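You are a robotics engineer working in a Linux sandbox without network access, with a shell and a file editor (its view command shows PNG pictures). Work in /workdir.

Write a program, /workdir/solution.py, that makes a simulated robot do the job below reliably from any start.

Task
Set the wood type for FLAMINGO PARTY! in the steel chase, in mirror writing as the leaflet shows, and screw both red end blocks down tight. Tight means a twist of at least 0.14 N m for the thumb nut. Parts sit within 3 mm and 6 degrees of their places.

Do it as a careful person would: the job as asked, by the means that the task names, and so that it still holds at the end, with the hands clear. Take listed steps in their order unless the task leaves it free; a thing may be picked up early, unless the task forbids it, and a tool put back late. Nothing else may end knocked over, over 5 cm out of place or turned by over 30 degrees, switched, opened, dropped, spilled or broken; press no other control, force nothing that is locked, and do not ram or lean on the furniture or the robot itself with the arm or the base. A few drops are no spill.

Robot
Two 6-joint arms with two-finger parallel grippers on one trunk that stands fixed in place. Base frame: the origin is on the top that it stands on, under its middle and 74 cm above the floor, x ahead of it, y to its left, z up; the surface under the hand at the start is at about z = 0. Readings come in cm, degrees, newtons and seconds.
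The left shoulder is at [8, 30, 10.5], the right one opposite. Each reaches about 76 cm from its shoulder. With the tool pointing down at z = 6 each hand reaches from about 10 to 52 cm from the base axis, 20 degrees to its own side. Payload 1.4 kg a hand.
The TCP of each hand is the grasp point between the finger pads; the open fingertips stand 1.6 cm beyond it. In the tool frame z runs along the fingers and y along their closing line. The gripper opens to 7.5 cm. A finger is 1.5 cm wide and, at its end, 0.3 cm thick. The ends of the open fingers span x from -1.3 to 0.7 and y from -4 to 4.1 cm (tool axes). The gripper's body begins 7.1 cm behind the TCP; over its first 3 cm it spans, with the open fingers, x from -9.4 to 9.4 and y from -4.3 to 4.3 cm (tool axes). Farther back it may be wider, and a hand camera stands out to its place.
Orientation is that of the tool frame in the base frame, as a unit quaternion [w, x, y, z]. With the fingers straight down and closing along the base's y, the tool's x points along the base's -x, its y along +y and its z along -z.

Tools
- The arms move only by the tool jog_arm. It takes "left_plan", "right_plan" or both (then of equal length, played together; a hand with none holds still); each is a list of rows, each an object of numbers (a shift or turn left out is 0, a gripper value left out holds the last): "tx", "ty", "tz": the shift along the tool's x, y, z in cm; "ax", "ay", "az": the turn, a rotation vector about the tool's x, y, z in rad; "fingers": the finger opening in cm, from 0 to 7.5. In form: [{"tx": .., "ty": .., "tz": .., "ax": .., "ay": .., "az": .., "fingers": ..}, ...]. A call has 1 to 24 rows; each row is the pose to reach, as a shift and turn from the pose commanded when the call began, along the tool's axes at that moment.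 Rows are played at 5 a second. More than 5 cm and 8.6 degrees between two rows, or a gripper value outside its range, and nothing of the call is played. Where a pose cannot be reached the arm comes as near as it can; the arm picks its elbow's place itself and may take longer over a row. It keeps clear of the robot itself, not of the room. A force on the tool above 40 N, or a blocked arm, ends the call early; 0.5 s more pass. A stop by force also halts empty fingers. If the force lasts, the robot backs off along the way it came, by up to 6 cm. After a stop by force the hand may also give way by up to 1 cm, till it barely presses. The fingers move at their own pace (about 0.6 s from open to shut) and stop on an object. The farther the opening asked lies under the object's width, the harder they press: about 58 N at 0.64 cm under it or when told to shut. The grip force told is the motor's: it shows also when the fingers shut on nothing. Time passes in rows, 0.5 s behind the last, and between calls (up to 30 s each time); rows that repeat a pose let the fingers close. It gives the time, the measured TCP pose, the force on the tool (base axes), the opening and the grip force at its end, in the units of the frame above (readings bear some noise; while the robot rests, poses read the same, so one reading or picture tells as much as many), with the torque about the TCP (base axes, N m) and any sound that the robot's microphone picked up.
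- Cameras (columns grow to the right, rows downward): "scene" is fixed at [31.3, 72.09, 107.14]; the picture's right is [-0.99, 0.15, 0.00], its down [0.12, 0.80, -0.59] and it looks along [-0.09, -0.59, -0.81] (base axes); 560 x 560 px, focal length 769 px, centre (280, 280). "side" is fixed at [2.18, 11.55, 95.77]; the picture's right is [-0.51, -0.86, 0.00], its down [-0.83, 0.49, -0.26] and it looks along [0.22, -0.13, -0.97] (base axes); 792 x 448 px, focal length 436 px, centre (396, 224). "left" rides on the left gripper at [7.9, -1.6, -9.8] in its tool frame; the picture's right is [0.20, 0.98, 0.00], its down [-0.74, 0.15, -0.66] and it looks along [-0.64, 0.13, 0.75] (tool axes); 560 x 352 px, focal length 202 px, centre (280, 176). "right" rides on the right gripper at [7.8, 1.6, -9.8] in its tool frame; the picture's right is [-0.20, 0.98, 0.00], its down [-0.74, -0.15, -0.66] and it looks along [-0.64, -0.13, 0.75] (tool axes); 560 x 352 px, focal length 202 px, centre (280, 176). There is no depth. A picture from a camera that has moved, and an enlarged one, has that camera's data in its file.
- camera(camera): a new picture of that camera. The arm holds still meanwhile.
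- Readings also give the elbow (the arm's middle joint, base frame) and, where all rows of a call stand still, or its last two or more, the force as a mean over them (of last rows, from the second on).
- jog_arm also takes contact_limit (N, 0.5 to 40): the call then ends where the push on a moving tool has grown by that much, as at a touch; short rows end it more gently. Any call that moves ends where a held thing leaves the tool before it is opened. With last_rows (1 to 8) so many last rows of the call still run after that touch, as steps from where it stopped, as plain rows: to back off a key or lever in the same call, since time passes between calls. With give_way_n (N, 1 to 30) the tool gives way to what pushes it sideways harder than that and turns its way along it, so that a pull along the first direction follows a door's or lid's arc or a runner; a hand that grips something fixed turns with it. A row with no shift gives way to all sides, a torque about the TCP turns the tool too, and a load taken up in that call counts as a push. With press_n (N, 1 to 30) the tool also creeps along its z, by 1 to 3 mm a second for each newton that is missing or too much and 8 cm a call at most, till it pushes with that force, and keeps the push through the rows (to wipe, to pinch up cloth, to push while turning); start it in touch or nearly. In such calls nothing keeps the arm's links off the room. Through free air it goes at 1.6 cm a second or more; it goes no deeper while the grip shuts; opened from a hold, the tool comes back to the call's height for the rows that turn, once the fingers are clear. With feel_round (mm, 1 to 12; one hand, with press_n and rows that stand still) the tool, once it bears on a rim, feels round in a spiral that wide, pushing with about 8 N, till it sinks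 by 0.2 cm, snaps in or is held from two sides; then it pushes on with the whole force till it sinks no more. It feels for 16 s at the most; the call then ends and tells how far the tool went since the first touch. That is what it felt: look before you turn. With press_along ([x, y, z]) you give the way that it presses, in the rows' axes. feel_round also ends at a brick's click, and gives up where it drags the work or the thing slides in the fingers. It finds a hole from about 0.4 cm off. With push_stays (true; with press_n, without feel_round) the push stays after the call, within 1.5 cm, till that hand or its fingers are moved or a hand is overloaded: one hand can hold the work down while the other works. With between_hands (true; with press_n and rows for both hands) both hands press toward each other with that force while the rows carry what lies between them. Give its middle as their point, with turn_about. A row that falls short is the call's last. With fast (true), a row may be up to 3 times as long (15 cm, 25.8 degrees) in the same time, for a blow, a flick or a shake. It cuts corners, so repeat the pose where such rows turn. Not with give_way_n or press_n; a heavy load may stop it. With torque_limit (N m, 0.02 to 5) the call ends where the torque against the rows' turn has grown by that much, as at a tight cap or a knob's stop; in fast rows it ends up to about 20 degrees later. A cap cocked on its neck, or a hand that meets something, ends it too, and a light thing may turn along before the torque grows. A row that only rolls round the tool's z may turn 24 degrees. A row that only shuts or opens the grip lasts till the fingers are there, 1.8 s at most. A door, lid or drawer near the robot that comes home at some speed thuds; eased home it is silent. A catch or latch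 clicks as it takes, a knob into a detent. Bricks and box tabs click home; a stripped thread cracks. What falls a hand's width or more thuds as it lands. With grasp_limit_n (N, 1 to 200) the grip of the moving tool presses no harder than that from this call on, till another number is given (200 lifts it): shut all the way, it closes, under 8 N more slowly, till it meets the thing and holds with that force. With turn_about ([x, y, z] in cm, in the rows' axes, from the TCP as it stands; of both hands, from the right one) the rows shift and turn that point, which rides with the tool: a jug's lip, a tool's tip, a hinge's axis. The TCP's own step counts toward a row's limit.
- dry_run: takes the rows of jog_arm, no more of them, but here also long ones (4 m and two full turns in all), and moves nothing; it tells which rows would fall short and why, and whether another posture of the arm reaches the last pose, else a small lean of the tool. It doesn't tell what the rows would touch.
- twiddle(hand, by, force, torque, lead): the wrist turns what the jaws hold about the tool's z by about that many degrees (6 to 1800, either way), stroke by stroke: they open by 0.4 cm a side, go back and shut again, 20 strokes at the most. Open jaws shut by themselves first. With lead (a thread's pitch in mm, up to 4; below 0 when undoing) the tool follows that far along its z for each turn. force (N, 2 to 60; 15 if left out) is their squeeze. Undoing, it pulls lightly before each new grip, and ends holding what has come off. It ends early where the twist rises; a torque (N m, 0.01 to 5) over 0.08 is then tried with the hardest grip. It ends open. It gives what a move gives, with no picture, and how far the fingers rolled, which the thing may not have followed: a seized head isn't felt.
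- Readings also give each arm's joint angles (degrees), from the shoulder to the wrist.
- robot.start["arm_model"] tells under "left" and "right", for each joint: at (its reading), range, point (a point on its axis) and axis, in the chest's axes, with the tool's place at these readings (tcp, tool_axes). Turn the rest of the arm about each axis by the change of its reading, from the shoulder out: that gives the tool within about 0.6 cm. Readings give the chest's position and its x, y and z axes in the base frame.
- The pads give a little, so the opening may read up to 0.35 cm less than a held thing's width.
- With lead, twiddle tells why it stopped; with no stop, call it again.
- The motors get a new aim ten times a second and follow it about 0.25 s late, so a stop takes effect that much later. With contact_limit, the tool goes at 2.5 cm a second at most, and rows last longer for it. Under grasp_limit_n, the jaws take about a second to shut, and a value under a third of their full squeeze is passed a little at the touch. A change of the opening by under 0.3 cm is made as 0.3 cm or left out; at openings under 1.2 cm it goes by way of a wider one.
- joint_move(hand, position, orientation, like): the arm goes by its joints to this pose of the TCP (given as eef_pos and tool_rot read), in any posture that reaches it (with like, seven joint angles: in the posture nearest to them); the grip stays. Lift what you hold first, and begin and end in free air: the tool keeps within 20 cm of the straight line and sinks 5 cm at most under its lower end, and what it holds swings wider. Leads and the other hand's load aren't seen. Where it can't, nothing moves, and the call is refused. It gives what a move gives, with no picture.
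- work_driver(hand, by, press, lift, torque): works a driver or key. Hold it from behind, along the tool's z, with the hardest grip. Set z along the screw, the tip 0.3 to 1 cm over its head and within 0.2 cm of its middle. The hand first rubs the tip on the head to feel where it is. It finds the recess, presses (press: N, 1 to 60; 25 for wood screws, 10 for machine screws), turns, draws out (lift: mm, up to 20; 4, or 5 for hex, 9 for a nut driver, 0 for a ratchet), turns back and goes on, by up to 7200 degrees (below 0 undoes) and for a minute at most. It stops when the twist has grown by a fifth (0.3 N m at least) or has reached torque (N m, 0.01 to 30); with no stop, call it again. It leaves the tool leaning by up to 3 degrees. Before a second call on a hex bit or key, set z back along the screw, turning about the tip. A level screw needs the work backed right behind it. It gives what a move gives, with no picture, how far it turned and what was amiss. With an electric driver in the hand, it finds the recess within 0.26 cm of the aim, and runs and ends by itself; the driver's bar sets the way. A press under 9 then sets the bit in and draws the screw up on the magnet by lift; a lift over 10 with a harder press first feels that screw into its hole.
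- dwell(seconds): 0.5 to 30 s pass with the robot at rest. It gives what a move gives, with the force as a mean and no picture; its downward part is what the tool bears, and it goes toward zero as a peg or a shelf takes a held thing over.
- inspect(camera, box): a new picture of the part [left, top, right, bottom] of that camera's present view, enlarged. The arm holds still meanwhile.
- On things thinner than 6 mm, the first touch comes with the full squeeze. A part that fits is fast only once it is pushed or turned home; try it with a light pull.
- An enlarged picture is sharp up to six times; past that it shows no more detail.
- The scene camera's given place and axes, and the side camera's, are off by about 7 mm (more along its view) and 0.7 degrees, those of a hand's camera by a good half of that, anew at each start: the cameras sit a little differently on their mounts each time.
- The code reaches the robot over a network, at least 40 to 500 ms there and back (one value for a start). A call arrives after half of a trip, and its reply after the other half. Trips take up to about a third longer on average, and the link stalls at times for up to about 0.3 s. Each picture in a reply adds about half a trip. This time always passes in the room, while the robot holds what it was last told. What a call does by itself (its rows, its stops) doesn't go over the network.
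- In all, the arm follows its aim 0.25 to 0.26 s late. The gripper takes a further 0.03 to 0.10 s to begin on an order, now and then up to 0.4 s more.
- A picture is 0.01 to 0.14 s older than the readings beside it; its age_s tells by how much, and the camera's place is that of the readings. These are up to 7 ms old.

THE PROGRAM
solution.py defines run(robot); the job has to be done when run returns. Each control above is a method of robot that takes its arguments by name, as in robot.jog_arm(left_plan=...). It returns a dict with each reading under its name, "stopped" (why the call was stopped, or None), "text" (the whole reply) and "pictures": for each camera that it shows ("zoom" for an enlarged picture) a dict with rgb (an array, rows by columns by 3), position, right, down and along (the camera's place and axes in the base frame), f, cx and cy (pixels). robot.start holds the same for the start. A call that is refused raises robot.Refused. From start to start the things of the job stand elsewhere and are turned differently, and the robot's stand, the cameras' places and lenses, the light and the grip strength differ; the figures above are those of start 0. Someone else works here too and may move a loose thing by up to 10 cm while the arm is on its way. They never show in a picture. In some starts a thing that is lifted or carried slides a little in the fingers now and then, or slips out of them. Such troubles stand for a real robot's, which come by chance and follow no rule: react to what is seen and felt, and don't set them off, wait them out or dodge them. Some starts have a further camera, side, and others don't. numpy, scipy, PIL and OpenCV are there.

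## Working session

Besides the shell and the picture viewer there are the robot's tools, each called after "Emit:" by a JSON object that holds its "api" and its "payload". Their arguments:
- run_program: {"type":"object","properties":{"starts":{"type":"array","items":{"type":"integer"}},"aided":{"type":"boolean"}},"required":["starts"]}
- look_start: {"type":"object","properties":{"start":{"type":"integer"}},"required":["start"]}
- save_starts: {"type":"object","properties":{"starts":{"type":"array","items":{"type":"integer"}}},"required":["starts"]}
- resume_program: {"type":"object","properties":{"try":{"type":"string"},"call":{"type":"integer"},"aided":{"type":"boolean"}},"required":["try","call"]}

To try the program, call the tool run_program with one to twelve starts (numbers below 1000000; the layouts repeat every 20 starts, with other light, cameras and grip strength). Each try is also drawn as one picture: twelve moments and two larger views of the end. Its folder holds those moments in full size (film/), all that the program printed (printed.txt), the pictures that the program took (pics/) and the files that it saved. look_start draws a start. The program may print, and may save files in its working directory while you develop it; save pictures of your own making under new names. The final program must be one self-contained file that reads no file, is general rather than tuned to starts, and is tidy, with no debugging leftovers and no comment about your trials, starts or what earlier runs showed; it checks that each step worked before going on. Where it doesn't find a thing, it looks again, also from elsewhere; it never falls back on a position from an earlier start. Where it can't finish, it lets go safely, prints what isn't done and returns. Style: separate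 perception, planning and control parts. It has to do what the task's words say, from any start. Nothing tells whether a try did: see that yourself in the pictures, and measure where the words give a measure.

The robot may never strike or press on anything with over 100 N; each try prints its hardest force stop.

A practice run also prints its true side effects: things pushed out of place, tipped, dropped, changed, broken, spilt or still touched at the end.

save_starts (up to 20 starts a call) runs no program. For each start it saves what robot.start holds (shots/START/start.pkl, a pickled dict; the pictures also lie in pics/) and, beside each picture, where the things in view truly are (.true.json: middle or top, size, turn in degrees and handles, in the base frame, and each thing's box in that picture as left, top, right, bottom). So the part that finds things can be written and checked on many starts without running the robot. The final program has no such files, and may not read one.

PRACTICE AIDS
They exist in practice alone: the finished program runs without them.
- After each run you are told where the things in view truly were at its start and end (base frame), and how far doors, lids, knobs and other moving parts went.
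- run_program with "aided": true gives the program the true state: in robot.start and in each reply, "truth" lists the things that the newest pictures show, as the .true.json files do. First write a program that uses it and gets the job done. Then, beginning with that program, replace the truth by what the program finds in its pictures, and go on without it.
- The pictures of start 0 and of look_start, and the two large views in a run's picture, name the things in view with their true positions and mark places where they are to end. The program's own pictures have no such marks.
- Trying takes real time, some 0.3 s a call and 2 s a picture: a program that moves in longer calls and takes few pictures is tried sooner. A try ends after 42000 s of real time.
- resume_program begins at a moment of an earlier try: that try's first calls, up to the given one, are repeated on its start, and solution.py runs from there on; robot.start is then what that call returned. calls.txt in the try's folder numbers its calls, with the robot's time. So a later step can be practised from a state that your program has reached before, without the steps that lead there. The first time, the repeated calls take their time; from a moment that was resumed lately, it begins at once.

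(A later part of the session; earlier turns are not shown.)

View /tmp/v.png

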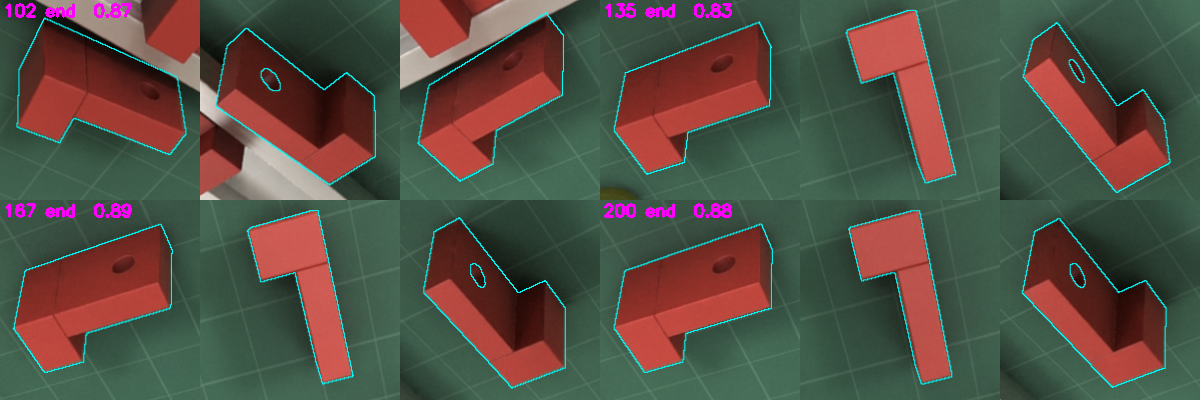

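```bash
cd /workdir/dev; ls; wc -l src/*.py; cat src/p0.py
```

```text
base0.py
blocks.pkl
build.sh
cal.pkl
drops.py
e0.py
e1.py
e2.py
e3.py
e4.py
e5.py
e6.py
e7.py
e8.py
ed.py
fake.py
glyphs.pkl
harness.py
lags.pkl
lib.py
mont.py
replay.py
res.sh
slides.py
sm.sh
src
src_bak1
src_bak2
src_bak3
src_bak4
src_bak5
summ.py
t1.py
t10.py
t11.py
t12.py
t13.py
t14.py
t15.py
t16.py
t17.py
t18.py
t19.py
t2.py
t20.py
t21.py
t22.py
t23.py
t24.py
t25.py
t26.py
t27.py
t28.py
t29.py
t3.py
t30.py
t31.py
t32.py
t33.py
t34.py
t35.py
t36.py
t37.py
t38.py
t39.py
t4.py
t40.py
t41.py
t42.py
t43.py
t44.py
t45.py
t46.py
t47.py
t48.py
t49.py
t5.py
t50.py
t51.py
t52.py
t53.py
t6.py
t7.py
t8.py
t9.py
tr.sh
txt.py
v.py
views.pkl
vis0.py
   421 src/p0.py
   714 src/p1.py
   162 src/p2.py
   330 src/p3.py
   303 src/p4.py
   176 src/p5.py
   386 src/p6.py
  2492 total
"""Sets FLAMINGO PARTY! in mirror writing in the steel chase and locks both rows up.

Lengths are in cm, angles in degrees unless a name says otherwise, and a pose is a 4x4 matrix.
The world frame is that of the cutting mat (origin in the middle of its top, axes as the robot's),
because the mat's grid tells each camera exactly where it is.

Parts of this file: geometry, the things of the job, perception, arm models, planning, control
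and the job itself.
"""
import re
from contextlib import suppress
from copy import copy
from dataclasses import dataclass, field, replace
from functools import cached_property
from itertools import islice, product

import cv2
import numpy as np
from scipy.spatial.transform import Rotation

# ======================================================================================
# Geometry
# ======================================================================================

X, Y, Z = np.eye(3)


def frame(rotation=None, position=(0, 0, 0)):
    pose = np.eye(4)
    if rotation is not None:
        pose[:3, :3] = rotation
    pose[:3, 3] = position
    return pose


def shift(x=0.0, y=0.0, z=0.0):
    return frame(position=(x, y, z))


def exp6(step):
    """The pose for a shift (cm) followed in the list by a rotation vector (rad)."""
    return frame(Rotation.from_rotvec(step[3:]).as_matrix(), step[:3])


def log6(pose):
    return np.r_[pose[:3, 3], Rotation.from_matrix(pose[:3, :3]).as_rotvec()]


def turn(axis, degrees, about=(0, 0, 0)):
    rotation = Rotation.from_rotvec(np.radians(degrees) * np.asarray(axis, float)).as_matrix()
    return frame(rotation, about - rotation @ about)


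def flat(x, y, z=0.0, yaw=0.0):
    return shift(x, y, z) @ turn(Z, yaw)


def inv(pose):
    return frame(pose[:3, :3].T, -pose[:3, :3].T @ pose[:3, 3])


def apply(pose, points):
    return np.asarray(points, float) @ pose[:3, :3].T + pose[:3, 3]


def skew(v):
    return np.array([[0, -v[2], v[1]], [v[2], 0, -v[0]], [-v[1], v[0], 0]])


def adjoint(pose):
    rotation = pose[:3, :3]
    return np.block([[rotation, skew(pose[:3, 3]) @ rotation], [np.zeros((3, 3)), rotation]])


def yaw_of(pose):
    return np.degrees(np.arctan2(pose[1, 0] - pose[0, 1], pose[0, 0] + pose[1, 1]))


def tilt_of(pose):
    return np.degrees(np.arccos(np.clip(pose[2, 2], -1, 1)))


def angle_between(a, b):
    return np.degrees(np.linalg.norm(log6(inv(a) @ b)[3:]))


def distance(a, b):
    return np.linalg.norm(a[:3, 3] - b[:3, 3])


def is_near(a, b, cm, degrees):
    return distance(a, b) < cm and angle_between(a, b) < degrees


def wrap(degrees):
    return (degrees + 180) % 360 - 180


def unit(v):
    return v / np.maximum(np.linalg.norm(v, axis=-1, keepdims=True), 1e-9)


def ramp(value, zero, one):
    return np.clip((value - zero) / (one - zero), 0, 1)


def nearest_face(pose):
    """The quarter turn that lays a box on the face that is lowest in this pose."""
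    quarters = [turn(X, 90 * k) for k in range(4)] + [turn(Y, 90), turn(Y, -90)]
    return max(quarters, key=lambda quarter: pose[2, :3] @ quarter[2, :3])


def spread(cm, degrees):
    """Six standard deviations of a pose; each argument is one number or three."""
    return np.r_[np.broadcast_to(cm, 3), np.radians(np.broadcast_to(degrees, 3))]


# ======================================================================================
# The things of the job
# ======================================================================================

MAT_HALF = np.array([15.0, 33.0])
MAT_THICKNESS = 0.6
GRID_PITCH = 2
WORK_AREA = np.array([[-27.0, -52.0], [16.8, 37.0]])   # mat and table, short of leaflet and tray

CHASE_HALF = np.array([5.0, 10.37])
CHASE_TOP = 1.27
CHASE_FLOOR = 0.42
ROW_X = (2.7, -2.7)
ROW_START = -9.41
STUD_Y, STUD_TOP = 8.31, 2.28

TYPE_LENGTH, TYPE_BODY, TYPE_HEIGHT = 2.6, 2.0, 2.29
END_PLATE, END_HEIGHT, END_FRONT, END_STEP, END_BACK = 0.9, 1.9, -3.4, -2.1, 1.1
NUT_RADIUS, NUT_HEIGHT = 0.95, 1.0
NUT_START = 1.83        # how low a nut sinks on its stud before the thread takes it

# The rows as the leaflet shows them from above, the far one first, each from its closed end on.
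ROWS = (('F', 'L', 'A', 'M', 'I', 'N', 'G', 'O'),
        ('flamingo', 'P', 'A', 'R', 'T', 'Y', '!', 'balloon'))

# Width of each block, and the outlines of its raised face in 0.1 mm (x: up the letter, y: left).
TYPE_FACES = {
    'F': (1.58, '104,-62 104,62 72,62 72,-30 5,-30 5,59 -27,59 -27,-30 -104,-30 -104,-62'),
    'L': (1.60, '104,-63 104,-30 -71,-30 -71,62 -104,62 -104,-63'),
    'A': (2.00, '104,20 -104,81 -104,50 -51,34 -51,-34 -104,-50 -104,-81 104,-20'
                ' | 68,0 -18,-24 -18,24'),
    'M': (2.07, '104,86 -104,86 -104,56 60,56 -104,12 -104,-12 60,-56 -104,-56 -104,-86 104,-86'
                ' 104,-41 -50,0 104,41'),
    'I': (1.21, '104,17 -104,17 -104,-17 104,-17'),
    'N': (1.81, '104,74 -104,74 -104,33 55,-42 -104,-42 -104,-74 104,-74 104,-32 -55,43 104,43'),
    'G': (1.99, '104,25 92,54 70,72 56,76 45,46 62,34 73,14 70,-20 51,-40 32,-46 -21,-47 -51,-36'
                ' -67,-19 -72,-4 -71,25 -56,51 -25,51 -25,11 6,11 6,82 -64,83 -88,58 -97,38'
                ' -102,9 -101,-16 -91,-41 -68,-64 -44,-74 -10,-80 20,-80 53,-74 77,-60 99,-30'
                ' 104,-10'),
    'O': (2.02, '104,12 94,43 74,65 40,79 0,84 -40,79 -74,65 -94,43 -104,12 -104,-12 -94,-43'
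                ' -74,-65 -40,-79 0,-84 40,-79 74,-65 94,-43 104,-12'
                ' | 73,10 63,30 44,44 16,51 -16,51 -44,44 -63,30 -73,10 -73,-10 -63,-30 -44,-44'
                ' -16,-51 16,-51 44,-44 63,-30 73,-10'),
    'P': (1.73, '96,43 79,61 55,70 26,71 -3,63 -16,52 -29,29 -30,-36 -104,-36 -104,-69 104,-69'
                ' 104,16 | 66,26 71,12 71,-36 4,-36 3,11 11,26 25,35 53,34'),
    'R': (1.90, '92,50 79,62 63,69 26,69 0,58 -11,46 -17,33 -104,76 -104,40 -25,-1 -25,-45'
                ' -104,-45 -104,-78 104,-78 104,13 101,33'
                ' | 64,29 72,11 71,-45 9,-45 9,11 14,24 23,31 45,36'),
    'T': (1.79, '104,72 71,72 71,17 -104,17 -104,-17 71,-17 71,-72 104,-72'),
    'Y': (1.89, '104,77 -16,17 -104,17 -104,-17 -16,-17 104,-77 104,-42 20,0 104,42'),
    '!': (1.21, '-66,15 -104,15 -104,-15 -66,-15 | 104,15 -40,12 -40,-12 104,-15'),
    'flamingo': (2.05, '109,41 101,60 90,67 77,65 86,54 81,35 66,35 44,50 23,52 8,42 -9,35 -28,12'
                       ' -109,12 -109,1 -31,1 -31,-7 -109,-9 -109,-22 -31,-22 -18,-46 -19,-67'
                       ' 4,-53 16,-42 30,-11 32,8 28,32 40,31 52,22 67,16 101,17 109,26'),
    'balloon': (1.66, '114,-9 113,11 102,32 81,47 58,53 30,50 15,44 -1,31 -13,9 -35,16 -55,13'
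                      ' -77,-5 -94,-3 -106,7 -112,6 -106,-3 -86,-14 -73,-11 -47,9 -36,9 -14,-1'
                      ' -6,-24 6,-38 16,-45 40,-53 65,-52 86,-44 104,-29'),
}
SAME_UPSIDE_DOWN = ('I', 'N', 'O')


@dataclass(eq=False)
class Prism:
    outlines: list
    bottom: float
    top: float
    is_mark: bool = False   # a raised face or a hole, as against the body

    @cached_property
    def corners(self):
        """All corners of the bottom, and those of the top."""
        plan = np.vstack(self.outlines)
        return np.array([np.c_[plan, np.full(len(plan), z)] for z in (self.bottom, self.top)])

    @cached_property
    def spans(self):
        """Which of the corners belong to each outline."""
        ends = np.cumsum([len(outline) for outline in self.outlines])
        return [slice(end - len(outline), end) for end, outline in zip(ends, self.outlines)]


@dataclass(eq=False)
class Shape:
    """A kind of part. Its frame lies in its underside, with x across the row."""
    name: str
    body: str               # colour classes
    mark: str
    prisms: list

    @cached_property
    def corners(self):
        return np.vstack([corners for prism in self.prisms for corners in prism.corners])

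    @cached_property
    def low(self):
        return self.corners.min(0)

    @cached_property
    def high(self):
        return self.corners.max(0)

    @cached_property
    def middle(self):
        return (self.low + self.high) / 2

    @cached_property
    def radius(self):
        return np.linalg.norm(self.high - self.low) / 2

    @property
    def width(self):
        return self.high[1] - self.low[1]

    @cached_property
    def when_seated(self):
        """What shows of it in a row: the walls hide its foot, and a stud fills its hole."""
        sunk = 0 if self is NUT else CHASE_TOP - CHASE_FLOOR
        return replace(self, prisms=[replace(prism, bottom=max(prism.bottom, sunk))
                                     for prism in self.prisms if prism.top > prism.bottom])

    @cached_property
    def edges(self):
        """Points along all edges, and the edges' directions there."""
        lines = []
        for prism in self.prisms:
            for corners in prism.corners[:1 + (prism.top > prism.bottom)]:
                for span in prism.spans:
                    lines += zip(corners[span], np.roll(corners[span], 1, 0))
            if prism.corners.shape[1] == 4 and not prism.is_mark:
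                lines += zip(*prism.corners)
        return along_lines(lines, 0.12)


def along_lines(lines, step):
    points, directions = [], []
    for a, b in lines:
        count = max(1, round(np.linalg.norm(b - a) / step))
        points.append(a + np.outer((np.arange(count) + 0.5) / count, b - a))
        directions.append(np.tile(unit(b - a), (count, 1)))
    return np.vstack(points), np.vstack(directions)


def rectangle(half_x, y0, y1):
    return np.array([[-half_x, y0], [half_x, y0], [half_x, y1], [-half_x, y1]])


def circle(radius, corners=32):
    angles = np.arange(corners) * 2 * np.pi / corners
    return radius * np.c_[np.cos(angles), np.sin(angles)]


def type_block(name, width, face):
    outlines = [np.array([pair.split(',') for pair in text.split()], float) / 100
                for text in face.split('|')]
    return Shape(name, 'wood', 'ink', [
        Prism([rectangle(TYPE_LENGTH / 2, -width / 2, width / 2)], 0, TYPE_BODY),
        Prism(outlines, TYPE_BODY, TYPE_HEIGHT, is_mark=True)])


TYPE = {name: type_block(name, *face) for name, face in TYPE_FACES.items()}
END_BLOCK = Shape('end block', 'red', 'hole', [
    Prism([rectangle(TYPE_LENGTH / 2, END_STEP, END_BACK)], 0, END_PLATE),
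    Prism([circle(0.35, 20)], END_PLATE, END_PLATE, is_mark=True),
    Prism([rectangle(TYPE_LENGTH / 2, END_FRONT, END_STEP)], 0, END_HEIGHT)])
NUT = Shape('thumb nut', 'brass', 'hole', [Prism([circle(NUT_RADIUS)], 0, NUT_HEIGHT)])
STUD = Shape('stud', 'brass', 'brass', [Prism([circle(0.33, 8)], 0, STUD_TOP - CHASE_FLOOR)])
SHAPES_BY_COLOUR = {'wood': list(TYPE.values()), 'red': [END_BLOCK], 'brass': [NUT]}
LOOKALIKES = (TYPE['I'], TYPE['!'])
GOOD_FIT = 0.72
SEATED_FIT = {'wood': 0.55, 'red': 0.3, 'brass': 0.5}   # lower, as a seated part is partly hidden


@dataclass(eq=False)
class Part:
    shape: Shape
    pose: np.ndarray
    quality: float = 1.0    # how well the picture bore it out, up to 1
    evidence: float = 0.0   # area of the picture that it explains (cm2)
    certain: bool = True    # whether it was seen well enough to rule other kinds out

    @property
    def centre(self):
        return apply(self.pose, self.shape.middle)

    @property
    def is_upright(self):
        return tilt_of(self.pose) < 45

    def may_be(self, shape):
        alike = shape in LOOKALIKES and self.shape in LOOKALIKES if self.is_upright else shape.body == self.shape.body
        return self.quality > GOOD_FIT and (self.shape is shape or alike and not self.certain)


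@dataclass
class Bench:
    """What is known to lie where."""
    chase: np.ndarray = None
    loose: list = field(default_factory=list)
    seated: list = field(default_factory=list)    # (shape, pose in the chase's frame)

    def fixed(self):
        """The studs and the seated parts."""
        studs = [(STUD, shift(x, STUD_Y, CHASE_FLOOR)) for x in ROW_X if self.chase is not None]
        return [Part(shape, self.chase @ pose) for shape, pose in studs + self.seated]

    def parts(self):
        return self.loose + self.fixed()

    def wanted(self, shape):
        """How many parts of this kind are still outside the chase."""
        stock = 2 if shape in (END_BLOCK, NUT) else sum(row.count(shape.name) for row in ROWS)
        return stock - sum(kind is shape for kind, _ in self.seated)

    def of_kind(self, shape):
        return [part for part in self.loose if part.may_be(shape)]

    def missing(self, colour, point):
        """The kinds of that colour that aren't all accounted for, leaving what is at a point aside."""
        known = [part.shape for part in self.loose
                 if part.quality > GOOD_FIT and np.linalg.norm(part.centre[:2] - point[:2]) > 1.5]
        return [shape for shape in SHAPES_BY_COLOUR[colour] if known.count(shape) < self.wanted(shape)]

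    def is_on_chase(self, part):
        return self.beside_chase(part.centre) < 0.5

    def strays(self):
        """The loose parts that lie on the chase, from the rows' closed ends on."""
        parts = [part for part in self.loose
                 if part.quality > GOOD_FIT and self.is_on_chase(part) and self.wanted(part.shape) > 0]
        return sorted(parts, key=lambda part: part.centre @ self.chase[:3, 1])

    def is_astray(self, part):
        """True for a part that has toppled or lies on the chase: one view can't tell its pose."""
        return self.is_on_chase(part) or not part.certain and tilt_of(part.pose) > 10

    def is_doubtful(self, part):
        twins = sum(other.shape is part.shape for other in self.loose)
        return not part.certain or twins > self.wanted(part.shape)

    def note(self, part):
        """Takes in a part that was seen, in place of what was thought to be there."""
        self.loose = [old for old in self.loose if np.linalg.norm(old.centre - part.centre) > 1.1]
        self.loose.append(part)

    def forget(self, part):
        self.loose = [other for other in self.loose if other is not part]

    def book(self, shape, place):
        """Counts a part as seated at that place in the chase."""
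        centre = apply(self.chase @ place, shape.middle)
        self.loose = [part for part in self.loose if np.linalg.norm(part.centre - centre) > 2]
        self.seated.append((shape, place))

    def unbook(self, entry):
        """Counts a seated part as loose again, somewhere about its seat."""
        self.seated = [other for other in self.seated if other is not entry]
        self.loose.append(Part(entry[0], self.chase @ entry[1], certain=False))

    def has_seated(self, shape, seat):
        return any(kind is shape and distance(place, seat) < 2 for kind, place in self.seated)

    def row(self, x):
        """The blocks that are seated in the row at that x, from its closed end on."""
        return [entry for entry in self.seated if abs(entry[1][0, 3] - x) < 1 and entry[0] is not NUT]

    def row_end(self, x):
        """Where the type of the row at that x ends, in the chase's frame."""
        return max((place[1, 3] + shape.width / 2 for shape, place in self.row(x)), default=ROW_START)

    def beside_chase(self, point):
        """How far a point lies outside the chase's outline."""
        if self.chase is None:
            return np.inf
        return (np.abs(apply(inv(self.chase), point)[:2]) - CHASE_HALF).max()

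    def floor(self, points):
        """The height of table, mat or chase under each point."""
        heights = np.where((np.abs(points[..., :2]) > MAT_HALF).any(-1), -MAT_THICKNESS, 0.0)
        if self.chase is None:
            return heights
        local = np.abs(apply(inv(self.chase), points))
        in_row = (np.abs(local[..., 0] - ROW_X[0]) < 1.45) & (local[..., 1] < -ROW_START + 0.1)
        on_chase = (local[..., :2] < CHASE_HALF).all(-1)
        return np.where(on_chase, np.where(in_row, CHASE_FLOOR, CHASE_TOP), heights)

    def rest(self, shape, point, attitude):
        """The pose of a part that rests at a point, and how far the truth may differ from it."""
        centred = shift(point[0], point[1]) @ attitude @ shift(*-shape.middle)
        corners = apply(centred, shape.corners)
        floors = self.floor(corners)
        lifts = floors - corners[:, 2]
        upward = np.abs(attitude[2, :3]) > 0.7
        level = np.abs(attitude[2, :3]).max() > 0.9999
        firm = level and (np.ptp(floors) == 0 or np.median(floors) == floors.max() == 0)
        sink, tilt = (0.02, 0.3) if firm else (0.25, 10)
        return shift(z=lifts.max()) @ centred, spread(np.where(upward, sink, 1), np.where(upward, 20, tilt))

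    def fallen(self, shape, pose):
        """The part as it will lie after it was let go at that pose."""
        face = nearest_face(pose)
        attitude = turn(Z, yaw_of(pose @ inv(face))) @ face
        return Part(shape, self.rest(shape, apply(pose, shape.middle), attitude)[0], certain=tilt_of(pose) < 10)
```

```bash
cd /workdir/dev; cat src/p3.py; cat lib.py
```

```text
# ======================================================================================
# Planning: grasps, stopovers and viewpoints
# ======================================================================================

CARRY_HEIGHT = 3.5      # underside of a carried part: above set type and studs
ENTRY_TILT = 8          # a block enters its row with one edge first
NUT_OPENING = 2.8
ENTRY_GAP = 0.55        # and this far from its neighbour
HOLD_SLACK = 0.25       # how much worse than planned a hold may turn out
LEANS = (-40, 45)       # how far the fingers can be swung towards the hand's camera, and away from it
GRIP_Y = {END_BLOCK: (END_FRONT + END_STEP) / 2}    # other parts are taken by their middle
FINGERS_DOWN = frame(np.diag([-1.0, 1.0, -1.0]))
HAND_POINTS = np.array([(x, y, z) for outline, ys in (
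    (((-9.4, -7.1), (-5, -7.1), (-0.5, -7.1)), np.linspace(-5, 5, 7)),                  # rail
    (((7.0, -10.4), (8.5, -8.9), (9.3, -9.7), (10.1, -10.5)), np.linspace(-3, 3, 5)),   # camera
    (((-13, -14), (-13, -20), (-8, -27)), (-3.5, 3.5)))                                 # wrist
    for x, z in outline for y in ys])


def seats_in_order():
    """Each part's kind and pose in the chase, in the order of the leaflet's steps."""
    steps = []
    for x, row in zip(ROW_X, ROWS):
        y = ROW_START
        for name in row:
            steps.append((TYPE[name], shift(x, y + TYPE[name].width / 2, CHASE_FLOOR)))
            y += TYPE[name].width
    steps += [(END_BLOCK, shift(x, STUD_Y, CHASE_FLOOR)) for x in ROW_X]
    return steps + [(NUT, shift(x, STUD_Y, CHASE_FLOOR + END_PLATE)) for x in ROW_X]


def finger_points(opening):
    """Points on both fingers. A finger widens upwards on the side away from the camera."""
    return np.array([(x, sign * (opening / 2 + thickness), FINGER_REACH - up)
                     for up in np.r_[np.arange(0, 2.9, 0.2), np.arange(3.4, 8.7, 0.65)]
                     for x in np.linspace(-0.6 - up, 0.65, min(3 + round(2 * up), 8))
                     for thickness in (0, 0.3 + 0.3 * up) for sign in (-1, 1)])


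SHUT_ON_TYPE = finger_points(TYPE_LENGTH)


def reaching(point, heading, lean=0.0):
    """The tool's pose with its fingertips at a point, swung away from its camera by lean."""
    return flat(*point, heading) @ FINGERS_DOWN @ turn(Y, -lean) @ shift(z=-FINGER_REACH)


def overhang(shape, hold):
    """How far the fingers stand out past a held block's leading face, where a neighbour would be."""
    fingers = apply(inv(hold), SHUT_ON_TYPE)
    return shape.low[1] - fingers[fingers[:, 2] < TYPE_BODY + 0.1, 1].min(initial=9)


def holds(part):
    """Ways to hold a part: its pose in the tool, and a cost."""
    return ((upright_holds(part.shape) if part.is_upright else [])
            + (fallen_holds(part) if tilt_of(part.pose) > 10 else []))


def upright_holds(shape):
    if shape is NUT:
        return [(inv(reaching((0, 0, 0.35 + 0.009 * abs(lean)), heading, lean)), abs(lean) / 10)
                for heading in range(-180, 180, 20) for lean in (LEANS[0], -30, 0, 15, 30, 42)]
    found = []
    headings = (-90, 90) if shape is END_BLOCK else (-90, 90, 0, 180)
    for lean, heading in product((LEANS[0], -33, -25, -12, 0, 10, 20, 30, 40), headings):
        tips = np.array([0, GRIP_Y.get(shape, 0), (1.05 if shape is END_BLOCK else 1.2) + 0.005 * abs(lean)])
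        if lean < -30:      # close to an arm's foot, only a skewed hold may be left; the pads square it
            found += [(inv(reaching(tips, heading + skewed, lean) @ shift(x=-0.3)), 4) for skewed in (-14, 14)]
        if heading % 180 == 0:
            found.append((inv(reaching(tips, heading, lean)), 2 + abs(lean) / 15))
            continue
        excess = overhang(shape, inv(reaching(tips, heading, lean))) + 0.15
        back = excess if 0 < excess < shape.width / 2 + 0.1 else 0
        found.append((inv(reaching(tips + Y * back, heading, lean)), abs(lean - (20 if heading < 0 else 5)) / 15))
    return found


def fallen_holds(part):
    """Holds across each axis that lies about level; the more one can right the part, the cheaper."""
    shape, found = part.shape, []
    core = np.array([0, GRIP_Y.get(shape, 0), min(shape.prisms[0].top / 2 + 0.1, shape.middle[2])])
    for axis, sign in product(np.eye(3), (1, -1)):
        closing = sign * part.pose[:3, :3] @ axis
        if abs(closing[2]) > 0.6:
            continue
        down = way_down(closing)
        grip = frame(np.c_[np.cross(closing, down), closing, down],
                     apply(part.pose, np.where(axis, shape.middle, core)))
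        for lean, depth in product((LEANS[0], -25, -12, 0, 15, 30, LEANS[1]), (0.3, 0.05, -0.2, -0.5)):
            hold = inv(grip @ shift(z=depth) @ turn(Y, -lean) @ shift(z=-FINGER_REACH)) @ part.pose
            left_over = max(tilt_of(levelled(hold)) - 15, 0)
            found.append((hold, 2 + left_over / 4 + abs(lean) / 40 - 3 * depth))
    return found


def way_down(closing):
    """The steepest way for fingers that close along this line to come down around a part."""
    return unit(closing * closing[2] - Z)


def span_of(shape, hold):
    """How wide a held part is between the pads."""
    return np.ptp(apply(hold, shape.corners)[:, 1])


def levelled(hold):
    """The attitude in which to set a held part down: upright if the hand can lean far enough."""
    options = []
    for up in (*hold[:3, :3].T, *-hold[:3, :3].T):
        if abs(up[1]) < 0.7:
            wanted = np.degrees(np.arctan2(-up[0], -up[2]))
            lean = np.clip(wanted, *LEANS)
            options.append((abs(wanted - lean) - 22 * up @ hold[:3, 2], lean))
    attitude = frame((reaching((0, 0, 0), 0, min(options)[1]) @ hold)[:3, :3])
    return turn(Z, -yaw_of(attitude)) @ attitude


def squared(hold, shape):
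    """A hold as it is once the pads have shut: the part centred and square between them."""
    if shape is NUT and abs(hold[1, 2]) < 0.7:
        aside = np.cross(Y, hold[:3, 2])
        level = frame(np.c_[unit(aside), Y, np.cross(unit(aside), Y)])
    else:
        closing = hold[:3, np.argmax(np.abs(hold[1, :3]))]
        level = exp6(np.r_[0, 0, 0, np.cross(closing * np.sign(closing[1]), Y)]) @ frame(hold[:3, :3])
    grip = apply(inv(hold), Z * 1.2)
    pose = frame(position=Z * 1.2) @ level @ shift(*-grip)
    return shift(y=-apply(pose, shape.middle)[1]) @ pose


def lifted(tool, shape, hold):
    """The tool's pose straight above this one, with a held part high enough to be carried."""
    return shift(z=CARRY_HEIGHT - apply(tool @ hold, shape.corners)[:, 2].min()) @ tool


def room_clearance(points):
    """How far each point is from the leaflet's stand, the tray and the wall."""
    x, y, z = np.moveaxis(points, -1, 0)
    leaflet = np.maximum(0.82 * (WORK_AREA[1, 0] - x) + 0.57 * (z + MAT_THICKNESS), np.abs(y + 3.5) - 23)
    tray = np.maximum.reduce([WORK_AREA[1, 1] - y, z - 6, np.abs(x) - 15])
    return np.minimum.reduce([leaflet, tray, y + 57.5])


def part_clearance(points, parts):
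    """The least distance from these points to those parts, each taken as a few boxes."""
    least = 9.0
    for part in parts:
        if np.linalg.norm(part.centre[:2] - points[0, :2]) < 16:
            local = apply(inv(part.pose), points)
            for prism in part.shape.prisms:
                beyond = np.maximum(prism.corners.min((0, 1)) - local, local - prism.corners.max((0, 1)))
                least = min(least, (np.linalg.norm(beyond.clip(0), axis=1) + beyond.max(1).clip(None, 0)).min())
    return least


@dataclass
class Grasp:
    side: str
    hold: np.ndarray        # the part's pose in the tool
    hover: np.ndarray       # the tool's poses: at carrying height,
    above: np.ndarray       # with the fingertips just over the part,
    tool: np.ndarray        # and around it
    opening: float
    cost: float
    direct: bool            # whether the part can go into its seat like this


class Planner:
    """Chooses hands and poses from what is known of the bench. It moves nothing."""

    def __init__(self, bench, models):
        self.bench, self.models = bench, models

    def open_seats(self):
        return [entry for entry in seats_in_order() if not self.bench.has_seated(*entry)]

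    def feasible(self, side, tools):
        """For each tool pose, whether that arm gets there clear of its limits and the room."""
        tools = np.asarray(tools)
        poses = tools.reshape(-1, 4, 4)
        hand = np.einsum('nij,pj->npi', poses[:, :3, :3], HAND_POINTS) + poses[:, None, :3, 3]
        clear = (room_clearance(hand).min(1) > 0.5) & (hand[..., 2].min(1) > 0.6)
        return (clear & (self.models[side].joints_for(poses)[1] > 2.5)).reshape(tools.shape[:-2])

    def seats(self, shape, seat):
        """The poses in the world that count as this seat."""
        return [self.bench.chase @ seat @ turn(Z, yaw) for yaw in (range(-180, 180, 20) if shape is NUT else [0])]

    def suits(self, shape, hold, slack=0.0):
        """Whether a part held like this can go into its seat without the fingers in the way."""
        tool = inv(hold)
        if shape is NUT:
            return tilt_of(tool @ FINGERS_DOWN) < 32 + 20 * slack
        lowest = apply(tool, SHUT_ON_TYPE)[:, 2].min()
        return (abs(tool[0, 1]) > 0.99 and apply(tool, HAND_POINTS)[:, 2].min() > 3.5 - slack
                and overhang(shape, hold) < 0.1 + slack
                and CHASE_TOP - CHASE_FLOOR - 0.05 < lowest < shape.high[2] - 0.45 + slack / 2)

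    def goals(self, side, shape, all_holds, seat, slack=0.0):
        """For each hold, the poses of the part at which that hand could seat it."""
        found, seats = [[] for _ in all_holds], self.seats(shape, seat)
        trials = [(i, goal) for i, hold in enumerate(all_holds) if self.suits(shape, hold, slack) for goal in seats]
        ways = []
        for i, goal in trials:
            tool = goal @ inv(all_holds[i])
            tilt = turn(self.bench.chase[:3, 1], -ENTRY_TILT * (shape.body == 'wood'), goal[:3, 3])
            ways.append([lifted(tool, shape, all_holds[i]), shift(z=1.2) @ tilt @ tool, tool])
        for (i, goal), works in zip(trials, self.feasible(side, ways).all(1) if ways else []):
            if works:
                found[i].append(goal)
        return found

    def goal(self, side, shape, hold, seat):
        """The best pose at which that hand can seat a held part, or None."""
        return min(self.goals(side, shape, [hold], seat, HOLD_SLACK)[0], default=None,
                   key=lambda goal: self.awkwardness(side, goal @ inv(hold)))

    def hand_room(self, tool, opening, part=None):
        """How far the hand stays from everything but that part. Its body needs more room."""
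        others = [other for other in self.bench.parts() if other is not part]
        least = 9.0
        for points, margin in ((finger_points(opening), 0), (HAND_POINTS, 0.4)):
            points = apply(tool, points)
            above_floor = (points[:, 2] - self.bench.floor(points)).min() - margin - 0.1
            least = min(least, part_clearance(points, others) - margin, room_clearance(points).min(),
                        9 if above_floor > 0 else above_floor)
        return least

    def way_in(self, side, part, hold):
        """The tool's three poses on the way to a grasp. Near its own foot, an arm comes in aslant."""
        tool = part.pose @ inv(hold)
        down = way_down(tool[:3, 1])
        depth = apply(tool, Z * FINGER_REACH) @ down - (apply(part.pose, part.shape.corners) @ down).min()
        above = shift(*-down * (depth + 0.6)) @ tool
        away = tool[:2, 3] - self.models[side].foot
        outwards = shift(*unit(away) * np.clip(15 - np.linalg.norm(away), 0, 3))
        hover = outwards @ lifted(above, part.shape, hold)
        hover[2, 3] = max(hover[2, 3], above[2, 3] + 1)
        return hover, above, tool

    def grasps(self, part, seat, busy_side=None):
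        """All feasible grasps of a loose part, the best first."""
        shape, found = part.shape, []
        options = holds(part)
        for side in SIDES:
            ways = [self.way_in(side, part, hold) for hold, _ in options]
            chosen = np.flatnonzero(self.feasible(side, [way[::2] for way in ways]).all(1))
            all_goals = self.goals(side, shape, [options[i][0] for i in chosen], seat)
            for i, goals in zip(chosen, all_goals):
                (hold, cost), tool = options[i], ways[i][-1]
                span = span_of(shape, hold)
                room, opening = max((min(self.hand_room(tool, span + 2 * gap, part), gap), span + 2 * gap)
                                    for gap in (0.25, 0.45, 0.7))
                if room < 0.05:
                    continue
                cost += 12 * max(0.45 - room, 0) + 0.5 * (side != busy_side) + self.awkwardness(side, tool)
                cost += min((angle_between(goal, part.pose) / 180 for goal in goals), default=5.5)
                found.append(Grasp(side, hold, *ways[i], opening, cost, bool(goals)))
        return sorted(found, key=lambda grasp: grasp.cost)

    def awkwardness(self, side, tool):
        """A cost for a long reach, for a hand close to its own arm, and for a camera on the far side."""
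        foot = self.models[side].foot
        away = tool[:2, 3] - foot
        reach = np.linalg.norm(away)
        nearest = np.linalg.norm(apply(tool, HAND_POINTS)[:, :2] - foot, axis=1).min()
        return (reach / 40 + max(reach - 44, 0) / 2 + 1.5 * max(9.5 - nearest, 0)
                + 0.4 * (1 + unit(away) @ unit(tool[:2, 0])))

    def stopovers(self, side, shape, hold, seat, start):
        """Poses on the mat where that hand can leave a held part for a better grasp, best first."""
        target = apply(self.bench.chase, seat[:3, 3])
        places = []
        for x in np.arange(-12, 11, 2.0):
            for y in np.arange(-30, 31, 2.0):
                point = np.array([x, y, 1.0])
                room = min(part_clearance(point[None], self.bench.loose), self.bench.beside_chase(point)) - shape.radius
                if room > 0.8:
                    way = np.linalg.norm(point[:2] - start[:2]) + 1.5 * np.linalg.norm(point - target)
                    places.append((way + 8 * max(2.2 - room, 0), x, y))
        ranked = sorted((cost + abs(yaw) / 10, x, y, yaw) for cost, x, y in places for yaw in range(-180, 180, 30))
        attitude = levelled(hold)
        resting = attitude @ shift(*-shape.middle)
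        opening = span_of(shape, hold) + 1.4
        resting = shift(z=max(-apply(resting, shape.corners)[:, 2].min(),
                              0.25 - apply(resting @ inv(hold), finger_points(opening))[:, 2].min())) @ resting
        poses = [flat(x, y, 0, yaw) @ resting for _, x, y, yaw in ranked]
        tools = [pose @ inv(hold) for pose in poses]
        works = self.feasible(side, [(tool, lifted(tool, shape, hold)) for tool in tools]).all(1)
        poses = [pose for pose, ok in zip(poses, works) if ok]
        likely = poses[:20] + poses[20::max(1, len(poses) // 40)] if tilt_of(attitude) < 45 else []
        for candidates in (likely, poses):
            for pose in candidates:
                if self.hand_room(pose @ inv(hold), opening) > 0.3 and (candidates is poses or any(
                        grasp.direct for grasp in self.grasps(self.bench.fallen(shape, pose), seat)[:1])):
                    yield pose

    def stroke(self, tips, busy_side):
        """The hand that best turns a nut with its fingertips there, and its first and last heading."""
        options = []
        for side, model in self.models.items():
            away = tips[:2] - model.foot
            headings = np.degrees(np.arctan2(away[1], away[0])) + np.arange(-100, 101, 5)
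            tools = np.array([reaching(tips, heading) for heading in headings])
            works = self.feasible(side, [(tool, shift(z=1.5) @ tool) for tool in tools]).all(1)
            ends = [(heading, min(self.hand_room(tool, NUT_OPENING), 0.4))
                    for heading, tool in zip(headings[works], tools[works])]
            cost = np.linalg.norm(away) + 15 * (side != busy_side)
            options += [(first - last + 400 * room + 100 * last_room - cost, side, first, last)
                        for first, room in ends for last, last_room in ends if 30 <= first - last <= 170]
        return max(options)[1:] if options else None

    def parking(self, side):
        """A pose beyond the mat's end, out of the other arm's way."""
        x, y = self.models[side].foot
        sign = 1 if side == 'left' else -1
        aside = sign * np.clip(39 - sign * y, 0, 20)
        return reaching((x + np.sqrt(24 ** 2 - aside ** 2), y + aside, 9.5), np.degrees(np.arcsin(aside / 24)))

    def viewpoints(self, side, point):
        """Tool poses from which that hand's camera sees a point of the bench, the best first."""
        away = point[:2] - self.models[side].foot
        bearing = np.degrees(np.arctan2(away[1], away[0]))
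        poses = [flat(*point[:2], 0, bearing + swing)
                 @ reaching(((height + 1.6) * -np.tan(np.radians(lean + 15)) + 3.2, 0, height), 0, lean)
                 for swing in (0, -50, 50, -100, 100) for lean in (0, 15, 30, -15) for height in (10, 7)]
        return [pose for pose, ok in zip(poses, self.feasible(side, poses)) if ok]


import glob,os,pickle,time,json,sys
_d=os.path.dirname(os.path.abspath(__file__))
for _f in sorted(glob.glob(_d+'/src/p*.py')): exec(compile(open(_f).read(),_f,'exec'))
from mont import mont
np.set_printoptions(precision=2,suppress=True,linewidth=200)
def overlay(v,parts,chase=None):
    im=np.clip(v.rgb,0,255).astype(np.uint8).copy()
    for p in parts:
        d=v.draw(p.shape,p.pose); e=(cv2.dilate(d,np.ones((2,2)))!=cv2.erode(d,np.ones((2,2)))); im[e]=(0,255,255)
    if chase is not None:
        for u in v.project(apply(chase,CHASE_POINTS)).clip(-9e3,9e3): cv2.circle(im,(int(u[0]+.5),int(u[1]+.5)),1,(255,0,255),-1)
    return im
def show(p): return f'{p.shape.name} q{p.quality:.2f} e{p.evidence:.1f} {p.pose[:3,3]} yaw {yaw_of(p.pose):.1f} tilt {tilt_of(p.pose):.1f}'
SH={s.name:s for v in SHAPES_BY_COLOUR.values() for s in v}
def stream(path):
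    out=[]
    with open(path,'rb') as f:
        while True:
            try: out.append(pickle.load(f))
            except EOFError: return out
def rundir(r): return r if '/' in r else f'/workdir/runs/{r}'
class Run:
    def __init__(s,r):
        L=stream(rundir(r)+'/calls.pkl'); s.start=L[0]; s.calls=[None]+[c for c in L[1:] if not isinstance(c[2],str)]; s.name=r
        try: s.cases=stream(rundir(r)+'/cases.pkl')
        except FileNotFoundError: s.cases=[]
    def pic(s,n):
        p=dict(list(s.calls[n][2]['pictures'].values())[0]); p['rgb']=cv2.imdecode(p['rgb'],1); return p
    def unpack(s,x):
        if isinstance(x,tuple) and x and isinstance(x[0],str):
            if x[0]=='shape': return SH[x[1]]
            if x[0]=='part': return Part(SH[x[1]],x[2],x[3],0,*x[4:])
            if x[0]=='bench': return Bench(x[1],[s.unpack(p) for p in x[2]],[(SH[n],p) for n,p in x[3]])
        return x
    def get(s,*names):
        for name,n,pose,gain,A,r in s.cases:
            if name in names and n: yield name,n,View(s.pic(n),pose,gain),[s.unpack(a) for a in A],s.unpack(r)

def crop(v,parts,point,r=2.6,size=240):
    im=overlay(v,parts); z=size/2/r/v.scale(point); o=size/2-z*v.project(point)
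    return cv2.warpAffine(im,np.c_[z*np.eye(2),o],(size,size),flags=cv2.INTER_LINEAR)

class _Dummy:
    class Refused(Exception): pass
def offline(run,n):
    """Job as it was at a checkpoint, without a robot."""
    r=_Dummy(); folder=rundir(run)+'/'
    with open(folder+'calls.pkl','rb') as f: r.start=pickle.load(f)
    d=[d for k,d in stream(folder+'ckpt.pkl') if k<=n][-1]
    j=Job(r); b=j.bench
    for s,(h,m) in d['hands'].items(): j.arms.hands[s].__dict__.update(h); j.arms.hands[s].model.__dict__.update(m)
    j.__dict__.update(d['job']); j.arms.__dict__.update(d['arms']); b.chase=d['chase']
    b.loose=[Part(SH[n],**p) for n,p in d['loose']]; b.seated=[(SH[n],p) for n,p in d['seated']]
    l=d['load']; j.load=l and Load(j.arms.hands[l[0]],SH[l[1]],l[2])
    return j,d['args'][-1]
def pf(v):
    P=v if v[2,2]>0 else v@FINGERS_DOWN
    return '[%.2f %.2f %.2f y%.1f t%.1f]'%(*v[:3,3],yaw_of(P),tilt_of(P))
```

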